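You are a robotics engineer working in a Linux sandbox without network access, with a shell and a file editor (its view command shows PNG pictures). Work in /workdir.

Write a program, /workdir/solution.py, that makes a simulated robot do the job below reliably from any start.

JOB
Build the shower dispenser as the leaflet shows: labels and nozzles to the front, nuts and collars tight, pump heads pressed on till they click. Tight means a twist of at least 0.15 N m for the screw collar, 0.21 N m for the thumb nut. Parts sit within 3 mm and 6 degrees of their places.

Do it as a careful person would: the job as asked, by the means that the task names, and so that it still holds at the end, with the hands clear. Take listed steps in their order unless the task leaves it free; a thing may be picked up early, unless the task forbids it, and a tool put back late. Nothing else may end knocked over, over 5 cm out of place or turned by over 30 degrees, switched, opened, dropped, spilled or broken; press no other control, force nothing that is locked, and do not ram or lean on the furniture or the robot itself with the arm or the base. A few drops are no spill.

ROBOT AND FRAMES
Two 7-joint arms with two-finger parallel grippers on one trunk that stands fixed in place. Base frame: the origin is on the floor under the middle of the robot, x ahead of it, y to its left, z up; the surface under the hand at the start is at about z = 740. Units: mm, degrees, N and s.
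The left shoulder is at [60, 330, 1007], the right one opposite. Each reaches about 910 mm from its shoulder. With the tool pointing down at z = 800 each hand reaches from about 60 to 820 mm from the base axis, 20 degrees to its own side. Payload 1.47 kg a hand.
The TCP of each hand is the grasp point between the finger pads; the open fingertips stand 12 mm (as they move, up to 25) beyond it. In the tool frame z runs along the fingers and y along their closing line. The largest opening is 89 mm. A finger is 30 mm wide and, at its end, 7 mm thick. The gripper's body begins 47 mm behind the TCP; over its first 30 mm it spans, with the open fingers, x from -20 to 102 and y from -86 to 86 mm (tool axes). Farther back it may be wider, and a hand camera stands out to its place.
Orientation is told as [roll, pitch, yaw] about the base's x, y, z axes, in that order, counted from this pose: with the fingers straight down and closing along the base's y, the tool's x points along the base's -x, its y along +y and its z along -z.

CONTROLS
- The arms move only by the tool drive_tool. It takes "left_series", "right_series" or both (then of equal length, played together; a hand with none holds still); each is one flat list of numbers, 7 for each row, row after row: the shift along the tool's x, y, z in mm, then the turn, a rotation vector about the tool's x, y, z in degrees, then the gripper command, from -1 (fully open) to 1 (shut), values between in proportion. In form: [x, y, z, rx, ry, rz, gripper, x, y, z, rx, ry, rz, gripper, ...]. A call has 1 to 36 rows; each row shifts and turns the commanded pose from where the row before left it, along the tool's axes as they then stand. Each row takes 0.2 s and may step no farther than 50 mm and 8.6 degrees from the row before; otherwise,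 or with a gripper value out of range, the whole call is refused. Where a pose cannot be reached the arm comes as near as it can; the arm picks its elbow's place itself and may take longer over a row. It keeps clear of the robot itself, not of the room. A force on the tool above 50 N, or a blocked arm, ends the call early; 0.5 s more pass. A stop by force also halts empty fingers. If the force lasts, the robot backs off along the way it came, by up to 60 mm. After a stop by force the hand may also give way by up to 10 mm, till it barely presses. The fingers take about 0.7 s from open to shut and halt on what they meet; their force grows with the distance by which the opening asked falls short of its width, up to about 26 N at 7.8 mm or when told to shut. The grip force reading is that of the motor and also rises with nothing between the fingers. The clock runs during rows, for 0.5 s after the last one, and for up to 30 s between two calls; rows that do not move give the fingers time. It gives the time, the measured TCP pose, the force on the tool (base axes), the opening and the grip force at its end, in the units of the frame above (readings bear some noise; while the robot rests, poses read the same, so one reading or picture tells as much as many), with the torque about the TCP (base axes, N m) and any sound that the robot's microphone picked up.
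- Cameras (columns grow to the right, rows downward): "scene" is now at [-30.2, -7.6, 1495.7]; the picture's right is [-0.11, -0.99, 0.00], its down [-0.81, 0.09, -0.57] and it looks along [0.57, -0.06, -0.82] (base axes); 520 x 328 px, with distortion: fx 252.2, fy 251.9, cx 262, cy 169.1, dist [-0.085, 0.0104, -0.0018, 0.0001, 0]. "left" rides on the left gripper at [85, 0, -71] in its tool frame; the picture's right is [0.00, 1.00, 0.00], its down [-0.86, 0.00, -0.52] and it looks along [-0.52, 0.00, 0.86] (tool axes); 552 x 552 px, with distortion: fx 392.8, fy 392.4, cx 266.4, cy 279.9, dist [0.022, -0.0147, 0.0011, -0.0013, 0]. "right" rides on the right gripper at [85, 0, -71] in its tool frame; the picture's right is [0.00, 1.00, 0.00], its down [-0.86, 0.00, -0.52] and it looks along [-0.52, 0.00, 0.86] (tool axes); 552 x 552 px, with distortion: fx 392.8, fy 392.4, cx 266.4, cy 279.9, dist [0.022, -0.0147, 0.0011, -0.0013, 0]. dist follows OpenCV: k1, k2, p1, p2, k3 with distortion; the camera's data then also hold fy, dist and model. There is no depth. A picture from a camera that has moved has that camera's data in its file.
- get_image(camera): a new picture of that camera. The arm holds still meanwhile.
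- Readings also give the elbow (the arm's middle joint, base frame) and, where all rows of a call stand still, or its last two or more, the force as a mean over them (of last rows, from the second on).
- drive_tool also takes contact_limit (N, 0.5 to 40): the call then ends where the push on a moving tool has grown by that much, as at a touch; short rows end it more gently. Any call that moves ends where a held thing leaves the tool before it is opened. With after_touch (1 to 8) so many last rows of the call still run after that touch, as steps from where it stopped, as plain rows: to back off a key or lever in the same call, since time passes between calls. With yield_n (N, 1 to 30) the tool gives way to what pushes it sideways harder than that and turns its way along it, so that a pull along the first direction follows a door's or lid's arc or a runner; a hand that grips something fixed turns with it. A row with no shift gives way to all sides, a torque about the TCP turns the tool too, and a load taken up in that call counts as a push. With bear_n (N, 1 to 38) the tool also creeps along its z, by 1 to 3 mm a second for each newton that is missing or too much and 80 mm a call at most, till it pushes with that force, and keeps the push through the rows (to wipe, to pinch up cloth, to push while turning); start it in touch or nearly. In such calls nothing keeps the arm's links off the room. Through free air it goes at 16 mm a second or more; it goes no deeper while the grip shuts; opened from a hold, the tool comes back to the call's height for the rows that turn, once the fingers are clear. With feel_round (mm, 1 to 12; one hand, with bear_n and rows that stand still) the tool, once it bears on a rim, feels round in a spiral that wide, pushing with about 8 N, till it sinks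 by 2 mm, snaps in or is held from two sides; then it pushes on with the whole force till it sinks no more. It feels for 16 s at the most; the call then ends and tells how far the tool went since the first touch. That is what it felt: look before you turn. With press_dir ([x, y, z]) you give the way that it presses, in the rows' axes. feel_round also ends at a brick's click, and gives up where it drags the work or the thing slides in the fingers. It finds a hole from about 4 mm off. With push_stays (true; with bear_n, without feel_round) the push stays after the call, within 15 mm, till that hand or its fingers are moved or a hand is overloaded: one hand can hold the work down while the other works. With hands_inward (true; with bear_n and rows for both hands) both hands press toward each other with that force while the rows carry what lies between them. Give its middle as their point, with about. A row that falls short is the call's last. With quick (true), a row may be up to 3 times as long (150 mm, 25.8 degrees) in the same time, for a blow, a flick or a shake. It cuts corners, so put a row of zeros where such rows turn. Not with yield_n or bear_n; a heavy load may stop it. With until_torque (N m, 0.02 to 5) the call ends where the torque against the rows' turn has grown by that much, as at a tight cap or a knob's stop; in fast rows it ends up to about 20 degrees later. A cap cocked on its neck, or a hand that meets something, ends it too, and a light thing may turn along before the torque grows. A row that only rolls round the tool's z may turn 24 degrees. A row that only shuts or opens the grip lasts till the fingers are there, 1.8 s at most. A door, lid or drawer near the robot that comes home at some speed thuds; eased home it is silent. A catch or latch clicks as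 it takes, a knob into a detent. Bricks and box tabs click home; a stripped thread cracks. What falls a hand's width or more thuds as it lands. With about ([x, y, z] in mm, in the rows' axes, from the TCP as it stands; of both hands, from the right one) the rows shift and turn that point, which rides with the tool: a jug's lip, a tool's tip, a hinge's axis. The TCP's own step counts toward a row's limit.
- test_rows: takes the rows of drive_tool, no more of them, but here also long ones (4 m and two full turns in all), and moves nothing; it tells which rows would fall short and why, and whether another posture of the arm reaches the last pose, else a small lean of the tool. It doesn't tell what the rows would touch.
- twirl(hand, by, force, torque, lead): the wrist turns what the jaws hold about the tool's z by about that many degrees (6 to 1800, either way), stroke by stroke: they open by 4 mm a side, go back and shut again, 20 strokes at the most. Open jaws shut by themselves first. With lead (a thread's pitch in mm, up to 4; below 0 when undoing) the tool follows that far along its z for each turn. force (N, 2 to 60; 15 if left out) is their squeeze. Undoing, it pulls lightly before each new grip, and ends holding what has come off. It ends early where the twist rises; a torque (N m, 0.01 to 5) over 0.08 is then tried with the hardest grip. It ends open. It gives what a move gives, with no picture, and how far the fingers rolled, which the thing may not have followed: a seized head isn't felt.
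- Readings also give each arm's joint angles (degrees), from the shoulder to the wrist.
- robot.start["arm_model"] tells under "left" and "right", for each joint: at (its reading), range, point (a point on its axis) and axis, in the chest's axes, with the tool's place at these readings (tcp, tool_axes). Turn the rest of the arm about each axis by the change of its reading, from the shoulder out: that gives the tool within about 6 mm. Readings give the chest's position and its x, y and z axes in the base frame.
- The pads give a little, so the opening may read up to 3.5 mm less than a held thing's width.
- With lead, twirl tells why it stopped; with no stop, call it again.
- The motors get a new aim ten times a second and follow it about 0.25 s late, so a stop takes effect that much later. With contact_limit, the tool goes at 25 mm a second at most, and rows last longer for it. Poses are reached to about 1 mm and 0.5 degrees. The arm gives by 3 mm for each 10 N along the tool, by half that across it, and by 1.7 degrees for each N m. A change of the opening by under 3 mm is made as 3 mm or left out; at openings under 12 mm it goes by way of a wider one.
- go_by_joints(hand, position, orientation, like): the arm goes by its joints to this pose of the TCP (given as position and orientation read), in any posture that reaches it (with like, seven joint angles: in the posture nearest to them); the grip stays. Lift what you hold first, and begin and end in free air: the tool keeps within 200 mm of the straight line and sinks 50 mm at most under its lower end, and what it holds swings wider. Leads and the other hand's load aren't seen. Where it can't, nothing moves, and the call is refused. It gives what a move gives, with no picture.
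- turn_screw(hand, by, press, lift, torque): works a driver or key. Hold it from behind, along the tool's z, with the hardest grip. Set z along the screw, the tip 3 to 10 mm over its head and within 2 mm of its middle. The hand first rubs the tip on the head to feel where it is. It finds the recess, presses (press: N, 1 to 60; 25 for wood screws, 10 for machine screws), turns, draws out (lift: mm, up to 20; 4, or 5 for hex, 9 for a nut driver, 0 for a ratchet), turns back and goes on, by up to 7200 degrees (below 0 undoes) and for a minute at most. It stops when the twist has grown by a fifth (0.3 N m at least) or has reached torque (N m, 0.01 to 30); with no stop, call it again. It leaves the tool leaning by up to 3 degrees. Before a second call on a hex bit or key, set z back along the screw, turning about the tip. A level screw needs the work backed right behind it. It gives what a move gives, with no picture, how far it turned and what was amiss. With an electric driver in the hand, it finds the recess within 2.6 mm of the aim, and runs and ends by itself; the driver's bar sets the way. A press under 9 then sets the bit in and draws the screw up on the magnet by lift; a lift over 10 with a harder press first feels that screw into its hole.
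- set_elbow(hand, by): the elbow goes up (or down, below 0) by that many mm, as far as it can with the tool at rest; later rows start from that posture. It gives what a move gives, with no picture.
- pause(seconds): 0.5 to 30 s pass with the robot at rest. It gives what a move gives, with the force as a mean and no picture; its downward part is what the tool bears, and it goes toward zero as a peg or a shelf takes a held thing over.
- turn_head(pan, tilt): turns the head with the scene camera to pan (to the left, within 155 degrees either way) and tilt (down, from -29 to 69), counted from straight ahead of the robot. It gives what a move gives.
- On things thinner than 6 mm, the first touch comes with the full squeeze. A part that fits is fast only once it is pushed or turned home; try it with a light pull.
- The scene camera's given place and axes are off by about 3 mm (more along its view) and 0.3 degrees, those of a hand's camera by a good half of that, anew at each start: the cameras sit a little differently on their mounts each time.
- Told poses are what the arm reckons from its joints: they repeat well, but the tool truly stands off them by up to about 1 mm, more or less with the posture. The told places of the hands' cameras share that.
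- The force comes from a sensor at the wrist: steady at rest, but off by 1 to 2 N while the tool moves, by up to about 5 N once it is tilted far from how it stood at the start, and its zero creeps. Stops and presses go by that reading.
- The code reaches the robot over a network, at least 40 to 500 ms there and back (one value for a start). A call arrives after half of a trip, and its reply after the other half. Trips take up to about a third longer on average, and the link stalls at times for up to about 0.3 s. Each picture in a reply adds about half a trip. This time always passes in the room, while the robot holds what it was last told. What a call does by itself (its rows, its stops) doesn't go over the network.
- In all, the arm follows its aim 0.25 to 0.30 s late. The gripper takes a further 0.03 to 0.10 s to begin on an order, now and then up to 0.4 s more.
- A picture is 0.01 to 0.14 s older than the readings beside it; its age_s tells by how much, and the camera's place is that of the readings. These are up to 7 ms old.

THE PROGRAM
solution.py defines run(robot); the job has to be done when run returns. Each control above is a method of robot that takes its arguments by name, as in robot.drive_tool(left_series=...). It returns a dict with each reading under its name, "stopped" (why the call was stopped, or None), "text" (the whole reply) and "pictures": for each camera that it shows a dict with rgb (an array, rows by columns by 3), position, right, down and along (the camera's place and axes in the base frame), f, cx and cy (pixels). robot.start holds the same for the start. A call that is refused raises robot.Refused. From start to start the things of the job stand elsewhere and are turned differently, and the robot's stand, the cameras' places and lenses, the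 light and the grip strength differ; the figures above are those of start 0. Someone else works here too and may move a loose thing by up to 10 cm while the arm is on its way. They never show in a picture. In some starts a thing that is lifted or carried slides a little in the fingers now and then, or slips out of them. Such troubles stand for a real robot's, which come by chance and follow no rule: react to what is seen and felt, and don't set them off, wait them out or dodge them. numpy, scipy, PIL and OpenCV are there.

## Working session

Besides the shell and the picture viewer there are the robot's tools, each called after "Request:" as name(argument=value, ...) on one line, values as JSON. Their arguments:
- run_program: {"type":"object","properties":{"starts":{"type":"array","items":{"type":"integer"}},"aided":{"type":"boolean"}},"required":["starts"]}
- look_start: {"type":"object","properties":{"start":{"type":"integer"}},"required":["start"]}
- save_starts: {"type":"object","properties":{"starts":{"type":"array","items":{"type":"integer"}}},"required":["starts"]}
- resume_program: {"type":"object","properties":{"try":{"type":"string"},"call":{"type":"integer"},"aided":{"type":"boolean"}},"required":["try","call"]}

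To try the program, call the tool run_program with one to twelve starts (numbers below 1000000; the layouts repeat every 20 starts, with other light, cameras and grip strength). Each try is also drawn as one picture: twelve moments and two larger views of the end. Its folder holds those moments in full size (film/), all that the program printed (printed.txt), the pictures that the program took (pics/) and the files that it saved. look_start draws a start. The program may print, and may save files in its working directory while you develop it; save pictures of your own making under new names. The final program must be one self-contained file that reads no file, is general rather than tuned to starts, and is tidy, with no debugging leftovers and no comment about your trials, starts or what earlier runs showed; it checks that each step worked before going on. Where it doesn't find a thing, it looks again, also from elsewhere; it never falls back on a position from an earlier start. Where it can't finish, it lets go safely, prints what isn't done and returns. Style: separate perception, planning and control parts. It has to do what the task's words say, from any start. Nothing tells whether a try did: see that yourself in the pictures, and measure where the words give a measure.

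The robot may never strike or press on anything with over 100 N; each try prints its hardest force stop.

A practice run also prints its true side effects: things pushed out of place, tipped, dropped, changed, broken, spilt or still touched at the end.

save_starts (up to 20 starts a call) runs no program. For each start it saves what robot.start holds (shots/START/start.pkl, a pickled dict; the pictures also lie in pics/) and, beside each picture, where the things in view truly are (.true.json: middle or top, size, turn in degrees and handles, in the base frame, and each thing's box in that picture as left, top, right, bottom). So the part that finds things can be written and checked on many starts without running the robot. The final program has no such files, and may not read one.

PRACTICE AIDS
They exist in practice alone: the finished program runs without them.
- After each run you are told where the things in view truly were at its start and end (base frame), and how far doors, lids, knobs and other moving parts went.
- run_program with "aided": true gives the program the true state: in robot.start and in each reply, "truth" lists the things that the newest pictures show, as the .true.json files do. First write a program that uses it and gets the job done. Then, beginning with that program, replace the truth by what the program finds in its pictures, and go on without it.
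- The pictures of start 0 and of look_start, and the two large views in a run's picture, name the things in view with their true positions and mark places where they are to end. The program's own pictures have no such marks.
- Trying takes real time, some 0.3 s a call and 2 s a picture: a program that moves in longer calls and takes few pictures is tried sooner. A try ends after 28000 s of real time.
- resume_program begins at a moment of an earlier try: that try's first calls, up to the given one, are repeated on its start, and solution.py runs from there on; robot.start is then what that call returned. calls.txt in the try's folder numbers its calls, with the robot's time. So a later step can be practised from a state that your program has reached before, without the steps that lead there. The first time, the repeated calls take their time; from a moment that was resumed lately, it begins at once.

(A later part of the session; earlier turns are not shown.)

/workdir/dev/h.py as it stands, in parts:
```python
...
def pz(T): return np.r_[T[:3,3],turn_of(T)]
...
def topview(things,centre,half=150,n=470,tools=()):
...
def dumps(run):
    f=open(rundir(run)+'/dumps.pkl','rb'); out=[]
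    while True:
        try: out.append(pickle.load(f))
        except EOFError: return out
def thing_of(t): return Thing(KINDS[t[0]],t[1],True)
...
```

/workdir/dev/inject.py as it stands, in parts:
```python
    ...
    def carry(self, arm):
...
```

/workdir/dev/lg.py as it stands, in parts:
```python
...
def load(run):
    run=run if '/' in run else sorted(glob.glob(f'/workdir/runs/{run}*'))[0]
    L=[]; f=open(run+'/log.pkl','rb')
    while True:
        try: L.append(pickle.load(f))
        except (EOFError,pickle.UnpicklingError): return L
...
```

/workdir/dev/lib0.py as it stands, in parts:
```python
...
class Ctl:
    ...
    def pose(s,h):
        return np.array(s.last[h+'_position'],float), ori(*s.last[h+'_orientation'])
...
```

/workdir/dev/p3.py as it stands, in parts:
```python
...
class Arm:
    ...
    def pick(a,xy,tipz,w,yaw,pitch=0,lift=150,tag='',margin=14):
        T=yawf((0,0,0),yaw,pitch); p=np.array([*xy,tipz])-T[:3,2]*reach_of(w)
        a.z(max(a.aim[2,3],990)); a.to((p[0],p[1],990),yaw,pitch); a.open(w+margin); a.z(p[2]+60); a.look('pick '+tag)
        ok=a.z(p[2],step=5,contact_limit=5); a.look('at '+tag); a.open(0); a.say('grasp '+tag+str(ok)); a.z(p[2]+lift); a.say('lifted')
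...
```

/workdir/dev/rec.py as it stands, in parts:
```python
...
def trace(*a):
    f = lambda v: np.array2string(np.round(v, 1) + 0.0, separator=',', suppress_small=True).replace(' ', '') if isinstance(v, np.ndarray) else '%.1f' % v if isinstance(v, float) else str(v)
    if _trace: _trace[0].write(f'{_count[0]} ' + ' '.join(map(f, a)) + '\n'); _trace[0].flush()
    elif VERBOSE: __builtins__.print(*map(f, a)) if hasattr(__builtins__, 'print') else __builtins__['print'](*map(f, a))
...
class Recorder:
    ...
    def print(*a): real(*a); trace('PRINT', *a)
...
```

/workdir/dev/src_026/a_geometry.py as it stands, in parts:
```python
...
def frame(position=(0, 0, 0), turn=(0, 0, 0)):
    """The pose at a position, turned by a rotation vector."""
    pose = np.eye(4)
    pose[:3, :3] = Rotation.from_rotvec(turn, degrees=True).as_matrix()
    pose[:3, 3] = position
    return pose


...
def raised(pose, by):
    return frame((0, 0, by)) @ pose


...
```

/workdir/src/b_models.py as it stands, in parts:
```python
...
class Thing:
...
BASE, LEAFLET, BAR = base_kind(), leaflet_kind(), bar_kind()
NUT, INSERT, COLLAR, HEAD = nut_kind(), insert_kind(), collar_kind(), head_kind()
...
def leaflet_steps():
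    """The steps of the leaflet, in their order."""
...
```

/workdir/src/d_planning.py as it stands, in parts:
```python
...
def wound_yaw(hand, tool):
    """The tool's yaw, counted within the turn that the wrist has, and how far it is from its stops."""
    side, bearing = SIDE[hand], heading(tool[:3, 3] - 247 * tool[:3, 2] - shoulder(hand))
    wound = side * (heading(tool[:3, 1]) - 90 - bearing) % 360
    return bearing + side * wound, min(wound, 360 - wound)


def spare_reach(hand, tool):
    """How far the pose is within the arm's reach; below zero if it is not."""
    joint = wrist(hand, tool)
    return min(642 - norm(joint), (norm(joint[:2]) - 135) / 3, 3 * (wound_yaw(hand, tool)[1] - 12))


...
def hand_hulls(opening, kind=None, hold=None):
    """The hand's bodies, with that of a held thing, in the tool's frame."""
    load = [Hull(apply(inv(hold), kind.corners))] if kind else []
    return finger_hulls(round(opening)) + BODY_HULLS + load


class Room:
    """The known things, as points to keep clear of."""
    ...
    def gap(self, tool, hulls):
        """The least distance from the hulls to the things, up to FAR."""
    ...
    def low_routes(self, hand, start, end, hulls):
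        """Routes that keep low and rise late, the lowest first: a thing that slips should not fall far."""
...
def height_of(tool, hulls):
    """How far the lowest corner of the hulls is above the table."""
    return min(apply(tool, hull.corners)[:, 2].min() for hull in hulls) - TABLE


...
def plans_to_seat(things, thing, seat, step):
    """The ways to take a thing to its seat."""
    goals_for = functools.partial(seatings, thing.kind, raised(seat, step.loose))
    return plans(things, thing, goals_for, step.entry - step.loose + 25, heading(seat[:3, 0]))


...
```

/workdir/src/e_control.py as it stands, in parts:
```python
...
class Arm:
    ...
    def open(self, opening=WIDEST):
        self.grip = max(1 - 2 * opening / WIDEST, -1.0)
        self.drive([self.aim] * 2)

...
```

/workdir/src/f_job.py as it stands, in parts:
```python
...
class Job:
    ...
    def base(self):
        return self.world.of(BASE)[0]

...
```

```bash
cd /workdir; cat > dev/tr.sh <<'E'
#!/bin/bash
# dev/tr.sh RUN A B : main events
awk -v a=${2:-0} -v b=${3:-99999} '$1>=a && $1<=b' runs/$1/trace.txt | grep "INJECT\|seek\|identify\|PRINT\|HEARD\|PLAN\|RELAY\|STEP" | sed 's/, /,/g; s/Trouble: //; s/PRINT/!!/; s/identify [a-z]* [a-z]* /id /' | grep -v "injected" | cut -c1-${4:-150}
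E
chmod +x dev/tr.sh; dev/tr.sh 028_start1 200; echo; dev/tr.sh 028_start6 0 2700
```

```text
226 STEP orange bottle True
227 PLAN green bottle left 3.7 [634.7,127.5,801.] 0.0 tilt 15.0
252 INJECT green bottle 7 38 [629.4,121.3,890.] 150.0
312 seek green bottle 80.3 [729.,326.8,763.] 90.0
336 id [(78,89,763),(77,89,763),(47,89,763),(24,89,763)] [(75,89,763),(75,89,763),(45,89,763)]
345 RELAY green bottle left 8.9 [731.7,327.2,763.] 90.0 [590.,480.,740.] 0.0
381 PLAN green bottle left 3.9 [591.1,479.6,801.] 0.2 tilt -15.0
432 STEP green bottle True
441 PLAN blue bottle left 6.1 [591.6,264.1,801.] 0.0 tilt -15.0
465 INJECT blue bottle 28 31 [621.5,-119.7,864.2] 124.2
466 HEARD thud
525 seek blue bottle 31.1 [455.8,-45.9,763.] 90.0
549 id [(80,89,763),(80,89,763),(18,89,763),(10,89,763)] [(82,89,763),(82,89,763),(82,89,763)]
620 PLAN blue bottle right 9.5 [453.1,-46.6,763.] 90.0 tilt -45.0
636 !! something is in the way of the fingers at the blue bottle.
695 seek blue bottle 29.0 [453.2,-48.7,763.] 90.0
719 id [(79,89,763),(79,89,763),(17,89,763),(9,89,763)] [(78,89,763),(78,89,763),(78,89,763)]
790 PLAN blue bottle right 11.3 [452.7,-48.9,763.] 90.0 tilt -45.0
803 !! something is in the way of the fingers at the blue bottle.
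862 seek blue bottle 32.0 [452.7,-50.5,763.] 90.0
886 id [(78,89,763),(78,89,763),(19,89,763),(9,89,763)] [(81,89,763),(80,89,763),(79,89,763)]
957 PLAN blue bottle right 13.3 [452.1,-50.5,763.] 90.0 tilt -45.0
1058 !! the blue bottle does not go in.
1198 PLAN blue bottle right 15.5 [452.1,-49.8,762.9] 90.1 tilt -55.0
1216 !! the blue bottle is no longer where it was.
1275 seek blue bottle 27.6 [451.1,-52.1,763.] 90.0
1299 id [(73,89,763),(73,89,763),(19,89,763),(9,89,763)] [(80,89,763),(79,89,763),(78,89,763)]
1370 PLAN blue bottle right 11.8 [451.5,-50.9,763.] 90.0 tilt -30.0
1388 !! the blue bottle is no longer where it was.
1393 STEP blue bottle False
1393 !! undone ['blue bottle','locking bar','left thumb nut','right thumb nut','insert of the orange bottle','insert of the green bottle','insert of t

62 PLAN orange bottle left 1.7 [724.1,302.1,801.] 0.0 tilt 0.0
90 INJECT orange bottle 12 19 [656.3,180.8,889.4] 150.0
91 HEARD thud
150 seek orange bottle 88.5 [697.7,352.7,763.] 90.0
174 id [(60,89,763),(60,89,763),(37,89,763),(19,89,763)] [(59,89,763),(59,89,763),(36,88,764)]
174 seek thumb nut 79.0 [586.7,211.3,747.] 0.0
198 id [(82,0,747),(82,0,747),(82,0,747),(82,0,747)] [(81,2,747),(81,2,747),(81,0,747)]
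207 RELAY orange bottle left 13.3 [698.2,352.7,763.] 90.0 [410.,-480.,740.] 0.0
251 PLAN orange bottle right 4.1 [410.7,-481.3,801.] 0.1 tilt -15.0
301 STEP orange bottle True
310 PLAN green bottle left 1.8 [542.6,403.,801.] 0.0 tilt 0.0
338 INJECT green bottle 32 38 [586.9,72.5,890.8] 150.0
339 HEARD thud
398 seek green bottle 76.1 [598.6,63.7,823.] 0.0
422 id [(71,0,823),(71,0,823),(71,0,823),(71,0,823)] [(71,0,823),(71,0,823),(71,0,823)]
423 RELAY pump head right 14.2 [634.2,-131.4,749.2] 0.0 [553.,323.,740.] 0.0
458 PLAN green bottle left 2.0 [599.5,63.8,823.] 0.0 tilt 0.0
497 STEP green bottle True
498 PLAN blue bottle left 2.4 [695.4,160.9,801.] 0.0 tilt 0.0
520 INJECT blue bottle 5 22 [698.7,160.9,880.] 140.5
521 HEARD thud
580 seek blue bottle 68.1 [698.9,161.6,801.] 0.0
604 id [(60,0,801),(60,0,801),(60,0,801),(60,0,801)] [(60,0,801),(60,0,801),(60,0,801)]
605 PLAN blue bottle left 1.7 [699.6,161.4,801.] 0.0 tilt 0.0
654 STEP blue bottle True
655 PLAN locking bar left 2.0 [431.6,115.7,754.3] 0.0 tilt 0.0
679 INJECT locking bar 3 15 [451.9,99.6,796.1] 52.8
739 seek locking bar 50.4 [452.3,99.2,754.3] 0.0
763 id [(67,0,742),(67,0,742),(67,0,742),(67,0,754)] [(65,1,743),(65,1,743),(65,1,743)]
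763 !! there is no way to take the locking bar to its place.
817 seek locking bar 54.6 [452.2,99.3,754.3] 0.0
841 id [(67,0,754),(67,0,754),(67,0,754),(67,0,754)] [(59,1,754),(59,1,754),(59,1,754)]
842 PLAN locking bar left 2.0 [453.2,99.7,754.3] 0.0 tilt 0.0
888 STEP locking bar True
889 PLAN left thumb nut left 1.9 [539.,-84.2,747.] 0.0 tilt 0.0
906 INJECT thumb nut 20 23 [572.8,145.3,883.1] 143.4
907 HEARD thud
966 seek thumb nut 38.4 [598.4,153.6,775.8] 90.0
990 id [(54,89,775),(54,89,775),(46,89,775),(46,89,775)] [(56,90,775),(56,90,775),(56,90,775)]
990 !! there is no way to take the thumb nut to its place.
1044 seek thumb nut 72.4 [586.3,211.5,747.] 0.0
1068 id [(79,0,747),(79,0,747),(79,0,747),(79,0,747)] [(79,1,747),(79,1,747),(79,1,747)]
1068 seek thumb nut 52.4 [597.8,155.1,775.8] 90.0
1092 id [(56,89,775),(56,89,775),(52,89,775),(52,89,775)] [(58,90,775),(58,90,775),(57,90,775)]
1092 !! there is no way to take the thumb nut to its place.
1092 STEP left thumb nut False
1146 seek thumb nut 76.4 [586.5,211.6,747.] 0.0
1170 id [(79,0,747),(79,0,747),(79,0,747),(79,0,747)] [(80,1,747),(80,1,747),(80,0,747)]
1170 seek thumb nut 53.5 [597.2,155.,775.8] 90.0
1194 id [(56,89,775),(48,89,775),(48,89,775),(46,89,775)] [(57,90,775),(57,90,775),(56,90,775)]
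1195 PLAN right thumb nut left 4.5 [586.9,211.4,747.] 0.0 tilt -15.0
1223 INJECT thumb nut 13 41 [506.5,154.5,878.6] 138.3
1224 HEARD thud
1283 seek thumb nut 64.9 [530.9,110.,747.] 0.0
1307 id [(78,0,747),(78,0,747),(78,0,747),(78,0,747)] [(77,1,747),(77,1,747),(77,1,747)]
1308 PLAN right thumb nut right 0.0 [531.3,109.9,747.] 0.0 tilt 0.0
1349 STEP right thumb nut True
1350 PLAN insert of the orange bottle right 3.9 [595.2,-363.9,815.5] 0.0 tilt -15.0
1375 INJECT pump insert 44 52 [586.7,40.7,889.7] 149.7
1376 HEARD thud
1435 seek pump insert 79.5 [475.2,34.,748.6] 84.5
1459 id [(69,84,748),(69,84,748),(15,84,748),(13,84,748)] [(71,84,748),(71,84,748),(70,84,748)]
1460 PLAN insert of the orange bottle right 3.9 [495.9,-316.7,815.5] 0.0 tilt -15.0
1514 STEP insert of the orange bottle True
1515 PLAN insert of the green bottle right 2.0 [545.6,-340.3,815.5] 0.0 tilt -15.0
1538 INJECT pump insert 39 49 [560.4,-36.6,888.2] 148.5
1539 HEARD thud
1598 seek pump insert 50.9 [561.3,0.3,770.6] 84.5
1622 id [(67,84,770),(66,84,770),(19,84,770),(19,84,770)] [(68,84,770),(68,84,770),(68,84,770)]
1623 PLAN insert of the green bottle left 10.4 [475.7,33.7,748.6] 84.5 tilt -30.0
1671 STEP insert of the green bottle True
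1671 !! there is no way to take the pump insert to its place.
1725 seek pump insert 63.1 [561.7,0.2,770.6] 84.5
1749 id [(67,84,770),(67,84,770),(20,84,770),(18,84,770)] [(67,84,770),(67,84,770),(67,84,770)]
1749 !! there is no way to take the pump insert to its place.
1749 STEP insert of the blue bottle False
1803 seek pump insert 56.1 [561.1,0.5,770.6] 84.5
1827 id [(68,84,770),(67,84,770),(18,84,770),(18,84,770)] [(69,84,770),(69,84,770),(68,84,770)]
1828 PLAN collar of the orange bottle left 0.0 [389.4,-250.6,748.] 0.0 tilt 0.0
1848 INJECT screw collar 14 26 [359.7,-30.8,881.6] 142.0
1849 HEARD thud
1908 seek screw collar 60.2 [365.2,-22.3,748.] 0.0
1932 id [(87,0,748),(87,0,748),(87,0,748),(87,0,748)] [(87,0,748),(87,0,748),(86,0,748)]
1933 PLAN collar of the orange bottle left 0.0 [365.5,-22.3,748.] 0.0 tilt 0.0
1982 STEP collar of the orange bottle True
1983 PLAN collar of the green bottle left 0.0 [381.6,-146.9,748.] 0.0 tilt 0.0
2011 INJECT screw collar 8 22 [324.5,-62.9,870.5] 131.3
2012 HEARD thud,thud,thud
2071 seek screw collar 21.6 [575.6,750.5,756.3] 90.0
2097 id [(6,89,756),(5,0,748),(5,0,748),(5,0,748)] [(6,2,748),(6,2,748),(5,89,756)]
2097 seek screw collar 13.9 [847.6,757.3,748.] 0.0
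2097 seek screw collar 11.1 [366.6,751.2,756.3] 90.0
2123 id [(4,89,756),(4,89,756),(4,89,756),(2,89,756)] [(4,90,756),(4,90,756),(4,92,756)]
2123 seek screw collar 10.9 [643.8,-49.8,778.3] 90.0
2139 id [(17,89,756),(14,89,756),(14,89,756),(6,0,770)] [(31,86,756),(24,94,756),(24,89,756)]
2209 seek screw collar 20.6 [618.4,762.2,748.] 180.0
2235 id [(7,0,748),(7,0,748),(7,0,748),(6,89,756)] [(8,6,749),(8,6,749),(8,6,749)]
2235 seek screw collar 19.7 [639.5,83.1,778.3] 90.0
2251 id [(11,180,770),(11,180,770),(11,180,770),(9,89,778)] [(9,162,774),(9,162,774),(8,166,773)]
2251 seek screw collar 14.6 [587.2,15.7,778.3] 90.0
2275 id [(24,89,778),(24,89,778),(19,89,778),(16,89,756)] [(35,96,778),(35,96,778),(35,96,778)]
2276 PLAN collar of the green bottle left 0.4 [504.7,-202.3,748.] 0.0 tilt 0.0
2322 STEP collar of the green bottle True
2322 !! there is no way to take the screw collar to its place.
2376 seek screw collar 28.9 [637.9,83.5,778.3] 90.0
2392 id [(16,89,756),(13,89,756),(13,89,756),(12,0,770)] [(21,91,756),(21,91,756),(19,99,757)]
2392 seek screw collar 23.1 [617.2,761.,748.] 180.0
2418 id [(8,0,748),(8,0,748),(8,0,748),(6,89,756)] [(9,2,748),(9,2,748),(9,2,748)]
2418 seek screw collar 15.3 [724.6,761.7,748.] 0.0
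2434 id [(8,0,748),(8,0,748),(8,0,748),(7,179,748)] [(10,1,748),(10,1,748),(10,1,748)]
2434 seek screw collar 13.7 [375.,751.5,756.3] 90.0
2460 id [(5,89,756),(3,89,756),(3,89,756),(2,89,756)] [(5,90,756),(5,90,756),(4,91,756)]
2530 seek screw collar 22.1 [640.5,82.4,778.3] 90.0
2546 id [(15,0,770),(15,0,770),(15,0,770),(13,180,770)] [(23,16,774),(23,16,774),(17,11,773)]
2546 seek screw collar 21.6 [620.2,763.5,748.] 0.0
2572 id [(7,180,748),(7,180,748),(7,180,748),(7,0,748)] [(7,174,749),(7,174,749),(7,174,749)]
2572 seek screw collar 17.6 [851.6,762.5,748.] 0.0
2572 seek screw collar 15.3 [724.6,761.7,748.] 0.0
2588 id [(8,0,748),(8,0,748),(8,0,748),(7,180,748)] [(8,3,749),(8,3,749),(8,3,749)]
2588 !! no screw collar is to be found.
2588 STEP collar of the blue bottle False
2642 seek screw collar 30.8 [618.4,762.2,748.] 180.0
2668 id [(8,0,748),(8,0,748),(8,0,748),(8,179,748)] [(9,1,748),(9,1,748),(9,1,748)]
2668 seek screw collar 22.2 [643.6,81.3,778.3] 90.0
2684 id [(14,89,778),(7,89,756),(5,89,756),(5,89,756)] [(25,102,779),(23,94,778),(22,90,778)]
2684 seek screw collar 15.2 [715.4,750.8,756.3] 90.0
```

```bash
cd /workdir; dev/tr.sh 028_start6 2700 99999 125 | grep -v "collar" | grep -v " id \[([0-9],\| id \[(1[0-9]," | awk '!/seek/ || $5>12' | head -90
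```

```text
2848 id [(21,89,756),(18,89,756),(18,89,756),(11,89,778)] [(21,98,757),(19,93,756),(19,82,757)]
2875 PLAN head of the orange bottle left 0.3 [544.9,315.5,749.2] 0.3 tilt 0.0
2898 INJECT pump head 10 29 [470.6,117.9,785.1] 45.0
3042 seek pump head 35.5 [526.8,112.2,749.2] 0.0
3066 id [(31,89,762),(27,180,749),(25,89,748),(25,180,749)] [(27,94,762),(26,94,751),(25,176,749)]
3194 id [(21,89,756),(20,89,756),(20,89,756),(11,179,770)] [(21,65,758),(21,93,756),(20,93,756)]
3195 PLAN head of the orange bottle left 0.5 [464.5,-81.7,749.2] 0.0 tilt 0.0
3233 STEP head of the orange bottle True
3234 PLAN head of the green bottle right 2.6 [577.5,-205.,749.2] 0.0 tilt 0.0
3255 INJECT pump head 11 25 [456.8,-120.1,873.5] 134.3
3256 HEARD thud
3389 seek pump head 48.1 [506.8,-221.,749.2] 180.0
3413 id [(46,180,749),(37,180,749),(26,180,749),(25,0,749)] [(44,177,749),(38,177,749),(26,178,749)]
3542 RELAY pump head left 6.9 [516.3,113.6,762.3] 90.0 [415.8,-75.,751.] 90.0
3605 id [(44,179,749),(29,89,748),(27,89,748),(25,89,762)] [(47,178,749),(29,79,749),(29,75,750)]
3606 RELAY pump head right 11.9 [436.3,-74.3,749.2] 180.0 [419.6,-75.,755.6] 108.0
3668 id [(65,89,748),(38,89,762),(30,89,762),(30,89,762)] [(65,90,748),(37,90,762),(27,93,762)]
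3669 RELAY pump head right 18.4 [423.7,-111.2,748.1] 90.0 [398.8,-74.7,747.7] 27.5
3734 id [(60,0,749),(36,180,749),(34,0,749),(26,180,749)] [(63,0,749),(34,0,749),(32,158,755)]
3735 PLAN head of the green bottle left 0.9 [410.1,-82.,749.2] 0.0 tilt 0.0
3761 !! the left arm stopped in row 17 (left hand): the held thing left the tool; the commanded pose is now the measured one.
3836 id [(23,89,756),(23,89,756),(23,89,778),(21,89,778)] [(26,85,778),(25,115,757),(25,115,757)]
3836 seek pump head 43.5 [460.5,-57.,749.2] 180.0
3860 id [(46,180,749),(34,180,749),(28,89,748),(25,0,749)] [(46,179,749),(45,178,749),(27,82,750)]
3861 RELAY pump head right 21.8 [510.7,-220.6,749.2] 180.0 [387.8,-131.,760.9] 100.0
3926 id [(58,89,748),(35,89,762),(35,89,762),(29,89,762)] [(56,90,750),(34,90,762),(34,90,762)]
3926 STEP head of the green bottle False
3927 PLAN orange tag left 11.4 [427.9,354.6,765.] 0.0 tilt -32.0
3955 INJECT orange tag 21 39 [502.1,244.4,924.] 185.0
3956 HEARD thud
3957 HEARD thud,thud
4109 !! no orange tag is to be found.
4257 !! no orange tag is to be found.
4257 STEP orange tag False
4382 PLAN green tag left 16.1 [383.6,455.3,765.] 0.0 tilt -25.0
4406 INJECT green tag 29 37 [485.4,111.3,878.8] 140.0
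4407 HEARD thud
4584 !! no green tag is to be found.
4756 !! no green tag is to be found.
4756 STEP green tag False
4929 PLAN blue tag left 11.2 [405.8,404.9,765.] 0.0 tilt -25.0
4950 INJECT blue tag 34 35 [575.2,-18.8,808.3] 68.0
5034 seek blue tag 16.0 [571.2,-16.4,781.9] 0.0
5058 id [(28,89,763),(28,89,763),(26,89,763),(26,0,781)] [(60,146,781),(60,146,781),(33,129,777)]
5153 RELAY blue tag right 17.7 [584.,-20.8,781.2] 33.5 [505.,-150.,741.9] 90.0
5176 !! the fingers missed the blue tag.
5259 seek blue tag 15.7 [572.9,-20.8,781.9] 0.0
5283 id [(37,89,763),(37,89,763),(26,89,763),(23,0,781)] [(61,140,778),(61,140,778),(45,127,777)]
5386 RELAY blue tag right 15.2 [584.,-19.3,778.6] 39.4 [505.,-150.,741.9] 90.0
5401 !! the blue tag is no longer where it was.
5484 seek blue tag 16.5 [570.7,-22.5,765.9] 0.0
5508 id [(34,89,763),(34,89,763),(32,89,763),(23,0,765)] [(42,112,771),(42,112,771),(38,133,777)]
5611 RELAY blue tag right 16.1 [584.5,-19.,777.3] 46.1 [505.,-150.,741.9] 90.0
5616 !! the blue tag is no longer where it was.
5699 seek blue tag 14.7 [572.5,-20.7,781.9] 0.0
5723 id [(36,89,763),(36,89,763),(26,89,763),(25,0,781)] [(52,135,777),(52,135,777),(43,126,776)]
5826 RELAY blue tag left 15.9 [584.1,-19.2,777.6] 44.7 [505.,-150.,741.9] 90.0
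5831 !! the blue tag is no longer where it was.
5890 seek green tag 13.3 [506.8,104.2,741.8] 90.0
5914 seek blue tag 15.1 [572.2,-20.9,781.9] 0.0
5938 id [(34,89,763),(34,89,763),(33,89,763),(23,0,770)] [(62,140,778),(62,140,778),(45,126,777)]
6041 RELAY blue tag left 15.3 [584.1,-19.2,778.5] 39.9 [505.,-150.,741.9] 90.0
6049 !! the blue tag is no longer where it was.
6054 STEP blue tag False
```

View /workdir/runs/028_start6/film.png

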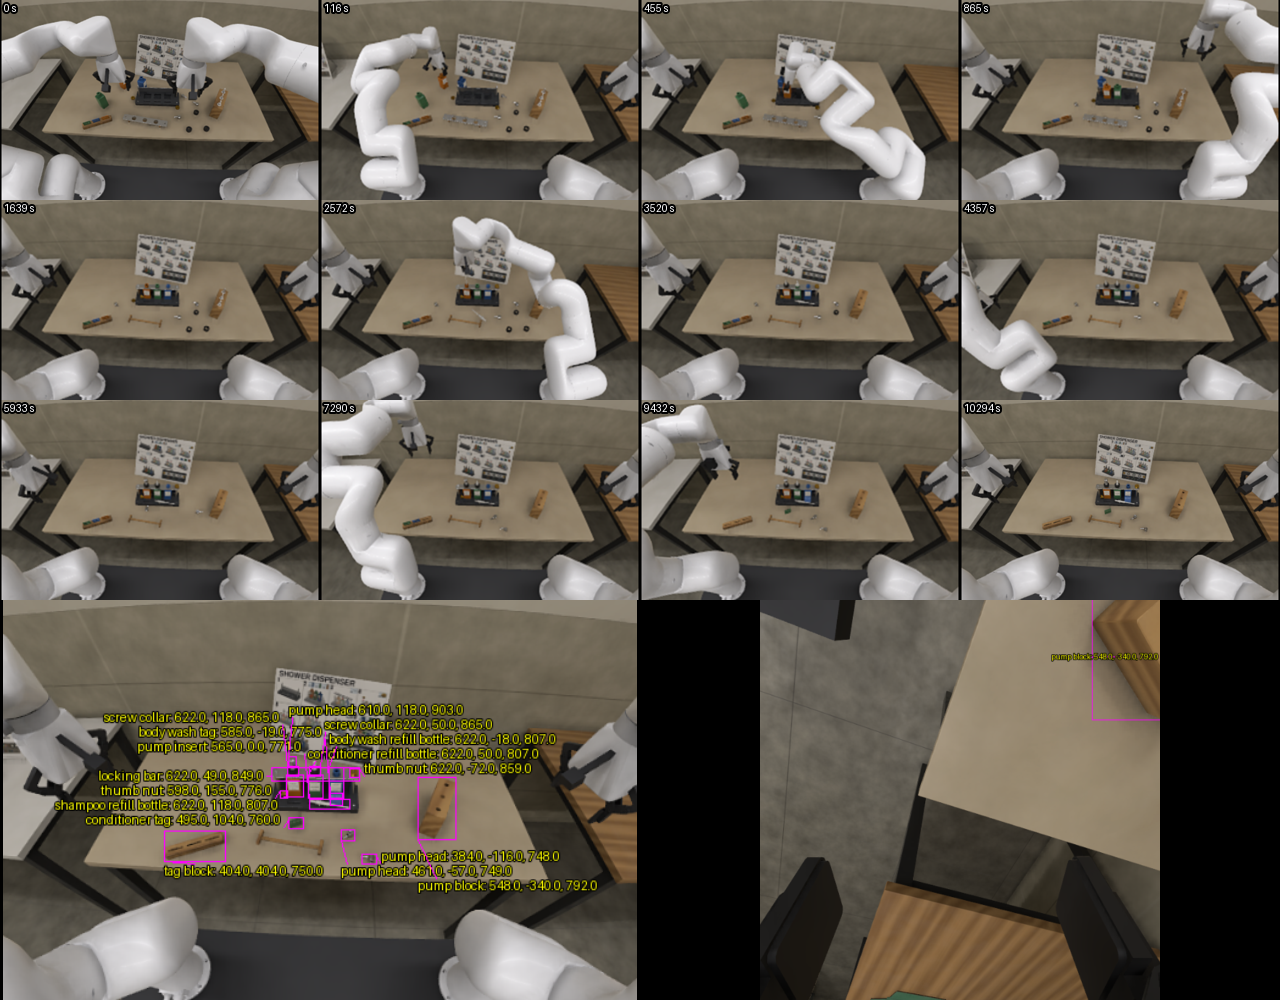

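```bash
cd /workdir; grep -h "PLAN\|RELAY\|route" runs/028_start6/trace.txt | awk '/route/{print prev; print $0} {prev=$0}' | sed 's/, /,/g' | cut -c1-170 | head -30; awk '$1>=620 && $1<=660 || $1>=957 && $1<=1060 || $1>=1198 && $1<=1216' runs/028_start1/trace.txt | cut -c1-150 | head -60
```

```text
207 RELAY orange bottle left 13.3 [698.2,352.7,763.] 90.0 [410.,-480.,740.] 0.0
233 route [[677,378,954],[437,-57,954],[402,-472,954],[402,-472,858]]
251 PLAN orange bottle right 4.1 [410.7,-481.3,801.] 0.1 tilt -15.0
277 route [[412,-483,929],[317,-184,929],[621,115,929],[621,115,886]]
423 RELAY pump head right 14.2 [634.2,-131.4,749.2] 0.0 [553.,323.,740.] 0.0
444 route [[620,-151,920],[471,83,920],[527,297,920],[527,297,795]]
458 PLAN green bottle left 2.0 [599.5,63.8,823.] 0.0 tilt 0.0
476 route [[600,64,981],[610,56,981],[621,48,981],[621,48,886]]
605 PLAN blue bottle left 1.7 [699.6,161.4,801.] 0.0 tilt 0.0
628 route [[699,162,1004],[660,71,1004],[621,-19,1004],[621,-19,886]]
842 PLAN locking bar left 2.0 [453.2,99.7,754.3] 0.0 tilt 0.0
868 route [[453,99,817],[482,74,817],[511,49,817],[511,49,922],[566,49,922],[621,49,922],[621,49,913]]
1308 PLAN right thumb nut right 0.0 [531.3,109.9,747.] 0.0 tilt 0.0
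1331 route [[531,109,919],[562,45,919],[594,-18,919],[594,-18,919],[608,-46,920],[621,-73,920],[621,-73,920]]
1460 PLAN insert of the orange bottle right 3.9 [495.9,-316.7,815.5] 0.0 tilt -15.0
1487 route [[494,-319,1007],[455,-101,1018],[617,117,1029],[617,117,1029]]
1623 PLAN insert of the green bottle left 10.4 [475.7,33.7,748.6] 84.5 tilt -30.0
1643 route [[427,-14,904],[469,0,904],[508,14,904],[508,14,949],[365,34,993],[608,49,1027],[608,49,1027]]
1933 PLAN collar of the orange bottle left 0.0 [365.5,-22.3,748.] 0.0 tilt 0.0
1956 route [[365,-22,858],[294,48,907],[622,118,956],[622,118,956]]
2276 PLAN collar of the green bottle left 0.4 [504.7,-202.3,748.] 0.0 tilt 0.0
2302 route [[507,-201,873],[368,-67,917],[621,50,956],[621,50,956]]
3195 PLAN head of the orange bottle left 0.5 [464.5,-81.7,749.2] 0.0 tilt 0.0
3213 route [[467,-92,813],[469,13,813],[471,118,813],[471,118,873],[355,118,919],[621,118,956],[621,118,956]]
3542 RELAY pump head left 6.9 [516.3,113.6,762.3] 90.0 [415.8,-75.,751.] 90.0
3568 route [[513,114,860],[464,11,860],[423,-75,860],[423,-75,795]]
3606 RELAY pump head right 11.9 [436.3,-74.3,749.2] 180.0 [419.6,-75.,755.6] 108.0
3629 route [[437,-74,800],[425,-75,800],[413,-75,800],[413,-75,795]]
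3669 RELAY pump head right 18.4 [423.7,-111.2,748.1] 90.0 [398.8,-74.7,747.7] 27.5
3695 route [[427,-111,794],[417,-97,794],[408,-83,794],[408,-83,790]]
620 PLAN blue bottle right 9.5 [453.1,-46.6,763.] 90.0 tilt -45.0
625 sight 0.86 0.88 137 [-0.1,0.1,14.5,0.,0.,0.1]
631 sight 0.59 0.62 137 [-0.4,0.1,13.5,0.,0.,0.2]
636 PRINT Trouble: something is in the way of the fingers at the blue bottle.
957 PLAN blue bottle right 13.3 [452.1,-50.5,763.] 90.0 tilt -45.0
962 sight 0.87 0.87 137 [-0.1,-0.2,14.6,0.,0.,0.1]
968 sight 0.81 0.86 137 [0.7,-1.,15.,0.,0.,0.]
975 sight 0.40 0.47 132 [0.1,-0.6,2.7,0.,0.,-0.2]
979 width 46.4 [0.7,0.3,-0.9,-0.1,-0.1,0.]
981 gripped 0.29 [0.2,-0.9,1.] [0.7,-0.3,0.,0.,0.,0.4]
982 route [[469, -74, 867], [484, -98, 867], [497, -120, 867], [497, -120, 927], [552, -120, 927], [607, -120, 927], [607, -120, 877]]
988 held 0.29 0.52 96 [-9.5,-0.4,-1.9,0.1,0.,-0.1] [-0.4,-0.4,-4.2] [-0.4,-1.3,0.8]
988 built 0.34 205 [-0.6,0.7,-0.2,0.,0.,0.]
992 held 0.28 0.28 111 [-9.1,0.,-2.8,0.,0.,0.] [-0.4,-0.1,-5.] [-0.1,-3.6,-0.7]
992 built 0.67 393 [2.6,0.9,-0.4,0.,0.,-0.2]
997 touch h=12.7 [0.3,0.] [-0.3,0.4,-1.1] 
998 touch h=11.6 [0.4,0.1] [-0.3,0.6,-2.2] 
999 felt None
999 touch h=9.8 [-0.1,-1.7] [1.9,2.8,5.2] 
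1004 held 0.26 0.23 115 [5.4,0.2,1.6,0.,0.,0.] [0.2,0.2,2.7] [0.1,0.4,0.2]
1004 built 0.51 375 [0.3,0.2,-0.1,0.,0.,0.2]
1009 touch h=12.4 [-1.5,1.] [-0.6,0.3,-1.4] 
1010 touch h=12.4 [-1.7,1.] [0.2,0.3,-1.] 
1011 felt None
1011 touch h=11.5 [0.2,0.7] [0.5,0.9,3.] 
1017 held 0.26 0.30 113 [3.4,-0.1,1.8,0.,0.,0.] [0.1,-0.1,2.4] [-0.1,-2.2,0.5]
1017 built 0.71 365 [0.4,0.1,-0.2,0.,0.,-0.1]
1022 touch h=13.4 [2.3,0.7] [-0.3,0.3,-0.8] 
1023 touch h=13.1 [2.8,0.8] [0.1,0.2,-0.7] 
1024 felt None
1024 touch h=13.0 [0.8,-0.5] [3.6,-0.1,5.5] 
1029 held 0.30 0.30 111 [1.3,0.,1.1,0.2,0.,-0.2] [0.,0.,1.3] [-0.1,-0.8,0.5]
1029 built 0.75 348 [0.3,-0.1,0.1,0.,0.,-0.1]
1034 touch h=14.1 [1.2,0.6] [0.2,0.3,-1.6] 
1035 touch h=14.2 [0.9,0.1] [-0.1,0.4,-0.6] 
1036 felt None
1036 touch h=13.5 [2.5,0.8] [1.1,0.9,4.2] 
1040 held 0.28 0.31 110 [2.,0.,1.,0.1,0.,-0.1] [0.1,0.,1.3] [0.,0.4,0.3]
1040 built 0.73 332 [0.,0.1,-0.1,0.,0.,-0.1]
1042 touch h=16.5 [-3.8,0.] [0.3,0.1,-1.4] 
1043 touch h=16.3 [-3.6,0.3] [0.,0.,-0.8] 
1044 felt None
1044 touch h=16.4 [-4.4,-2.5] [2.9,0.7,4.5] 
1051 held 0.33 0.31 110 [2.1,0.,-0.2,0.,0.,0.] [0.1,0.,0.1] [0.1,-3.,-0.2]
1051 built 0.72 351 [0.2,0.2,-0.2,0.,0.,0.]
1056 touch h=14.2 [5.3,0.3] [0.,0.,-1.1] 
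1057 touch h=14.3 [4.7,0.3] [0.,0.1,-2.] 
1058 felt None
1058 touch h=13.5 [5.8,-1.6] [2.7,1.7,2.6] 
1058 PRINT Trouble: the blue bottle does not go in.
1198 PLAN blue bottle right 15.5 [452.1,-49.8,762.9] 90.1 tilt -55.0
1203 sight 0.49 0.50 133 [-2.1,-4.9,-1.5,0.,0.,3.8]
1209 sight 0.46 0.48 133 [1.2,-0.2,3.9,0.,0.,0.]
1216 sight 0.38 0.27 115 [-0.1,0.,3.2,0.,0.,-0.1]
1216 PRINT Trouble: the blue bottle is no longer where it was.
```

```bash
cd /workdir; grep -n "REFUSED" runs/028_start6/trace.txt | head -3; cat > /tmp/r.py <<'E'
exec(open('/workdir/dev/h.py').read())
d=[d for d in dumps('028_start6') if d['call']==1932][-1]
things=[thing_of(t) for t in d['things']]; base=[t for t in things if t.kind is BASE][0]
th=Thing(COLLAR,frame((365.5,-22.3,740))); st=leaflet_steps()[9]
plan=next(plans_to_seat(things+[th],th,base.pose@frame(st.seat),st)); h=plan.pick.hand
print(h,pz(plan.pick.tool),pz(plan.place.tool),wound_yaw(h,plan.pick.tool),wound_yaw(h,plan.place.tool))
hulls=hand_hulls(plan.pick.grasp.width,COLLAR,plan.pick.grasp.hold); R=Room(things)
for r in R.low_routes(h,plan.pick.tool,plan.carry[-1],hulls): print(np.array([p[:3,3] for p in r]).round().astype(int).tolist())
for z in range(0,130,15):
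    T=raised(plan.pick.tool,z); print(z,spare_reach(h,T),R.gap(T,hulls),height_of(T,hulls))
cv2.imwrite('v/a.png',topview(things+[th],(500,0),300,700,[(plan.pick.tool,hulls),(plan.place.tool,hulls)]))
L=open('runs/028_start6/calls.txt').read().split('\n'); print('\n'.join(l[:100] for l in L[1950:1960]))
f=open('runs/028_start6/log.pkl','rb')
for i in range(1958):
    n,kw,r=pickle.load(f)
    if i>1950 and n=='test_rows': print(i,r if isinstance(r,str) else r['text'][:300])
E
python3 /tmp/r.py
```

```text
left [365.5  -22.3  768.38   0.   180.     0.  ] [ 621.11  117.45  891.18    0.62 -180.     -0.  ] (0.0, 49.06952246031024) (0.39470271146201696, 21.14152179564768)
[[366, -22, 858], [293, 48, 907], [621, 117, 956], [621, 117, 956]]
[[366, -22, 798], [345, 54, 798], [511, 117, 798], [511, 117, 873], [374, 117, 921], [621, 117, 956], [621, 117, 956]]
[[366, -22, 798], [324, 55, 798], [471, 117, 798], [471, 117, 873], [354, 117, 919], [621, 117, 956], [621, 117, 956]]
[[366, -22, 813], [431, 14, 813], [481, 41, 813], [481, 41, 873], [351, 79, 915], [621, 117, 956], [621, 117, 956]]
[[366, -22, 858], [463, 31, 858], [544, 76, 858], [544, 76, 873], [388, 99, 921], [621, 117, 956], [621, 117, 956]]
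0 85.10352058347615 11.283461236388007 0.0
15 85.10352058347615 17.814973390788012 15.0
30 85.10352058347615 22.467268335185846 30.0
45 85.10352058347615 30.0 45.0
60 85.10352058347615 30.0 60.0
75 85.10352058347615 30.0 75.0
90 85.10352058347615 30.0 90.0
105 85.10352058347615 30.0 105.0
120 85.10352058347615 30.0 120.0
1951 3365.6 s get_image
1952 3366.6 s drive_tool
1953 3368.0 s drive_tool
1954 3369.1 s pause
1955 3369.2 s get_image
1956 3370.1 s test_rows
1957 3371.9 s drive_tool
1958 3376.9 s drive_tool
1959 3378.0 s pause
1960 3378.8 s drive_tool
1956 every row is in reach
```

```bash
cd /workdir; for r in runs/02[0-6]*; do [ -f $r/trace.txt ] && echo "$r $(grep -h "PLAN\|RELAY\|no longer\|seek" $r/trace.txt | awk '/no longer/{print n":"prev" ->"; getline; print $0; exit} /PLAN|RELAY/{n++; prev=$0}' | sed 's/ tilt.*->/ ->/' | tr '\n' ' ' | cut -c1-170)"; done
```

```text
runs/020_start4 
runs/021_start4 
runs/022_start20 2:108 PLAN green bottle left 1.7 [542.,385.4,799.3] -> 250 PLAN green bottle left 1.7 [544.2,385.9,797.7] 
runs/022_start21 
runs/022_start23 : -> 273 PLAN orange bottle left 2.3 [428.5,220.6,799.6] 
runs/022_start25 
runs/022_start26 : -> 246 PLAN orange bottle left 1.7 [723.9,301.9,799.] 
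runs/022_start27 
runs/022_start28 1:132 PLAN orange bottle left 1.8 [544.1,303.4,800.6] -> 273 PLAN orange bottle left 1.8 [544.4,303.3,800.2] 
runs/022_start29 1:70 PLAN orange bottle left 1.9 [672.4,239.8,799.6] -> 211 PLAN orange bottle left 1.9 [672.5,239.8,799.8] 
runs/022_start30 
runs/022_start31 
runs/023_start4 
runs/024_start27 
runs/025_start27 
runs/026_start14 7:329 PLAN right thumb nut right 0.3 [569.5,-202.7,747.] 0.0 -> 396 seek thumb nut 84.4 [540.4,-277.7,747.] 0.0 
runs/026_start17 19:1122 PLAN head of the green bottle right 0.5 [626.8,-232.3,749.2] 0.0 -> 1189 seek pump head 46.1 [557.,-182.4,749.2] 0.0 
runs/026_start2 
runs/026_start20 14:679 PLAN head of the green bottle right 0.4 [349.8,-195.8,749.2] 0.0 -> 749 seek pump head 55.5 [324.,-277.1,749.2] 0.0 
runs/026_start28 
runs/026_start29 
```

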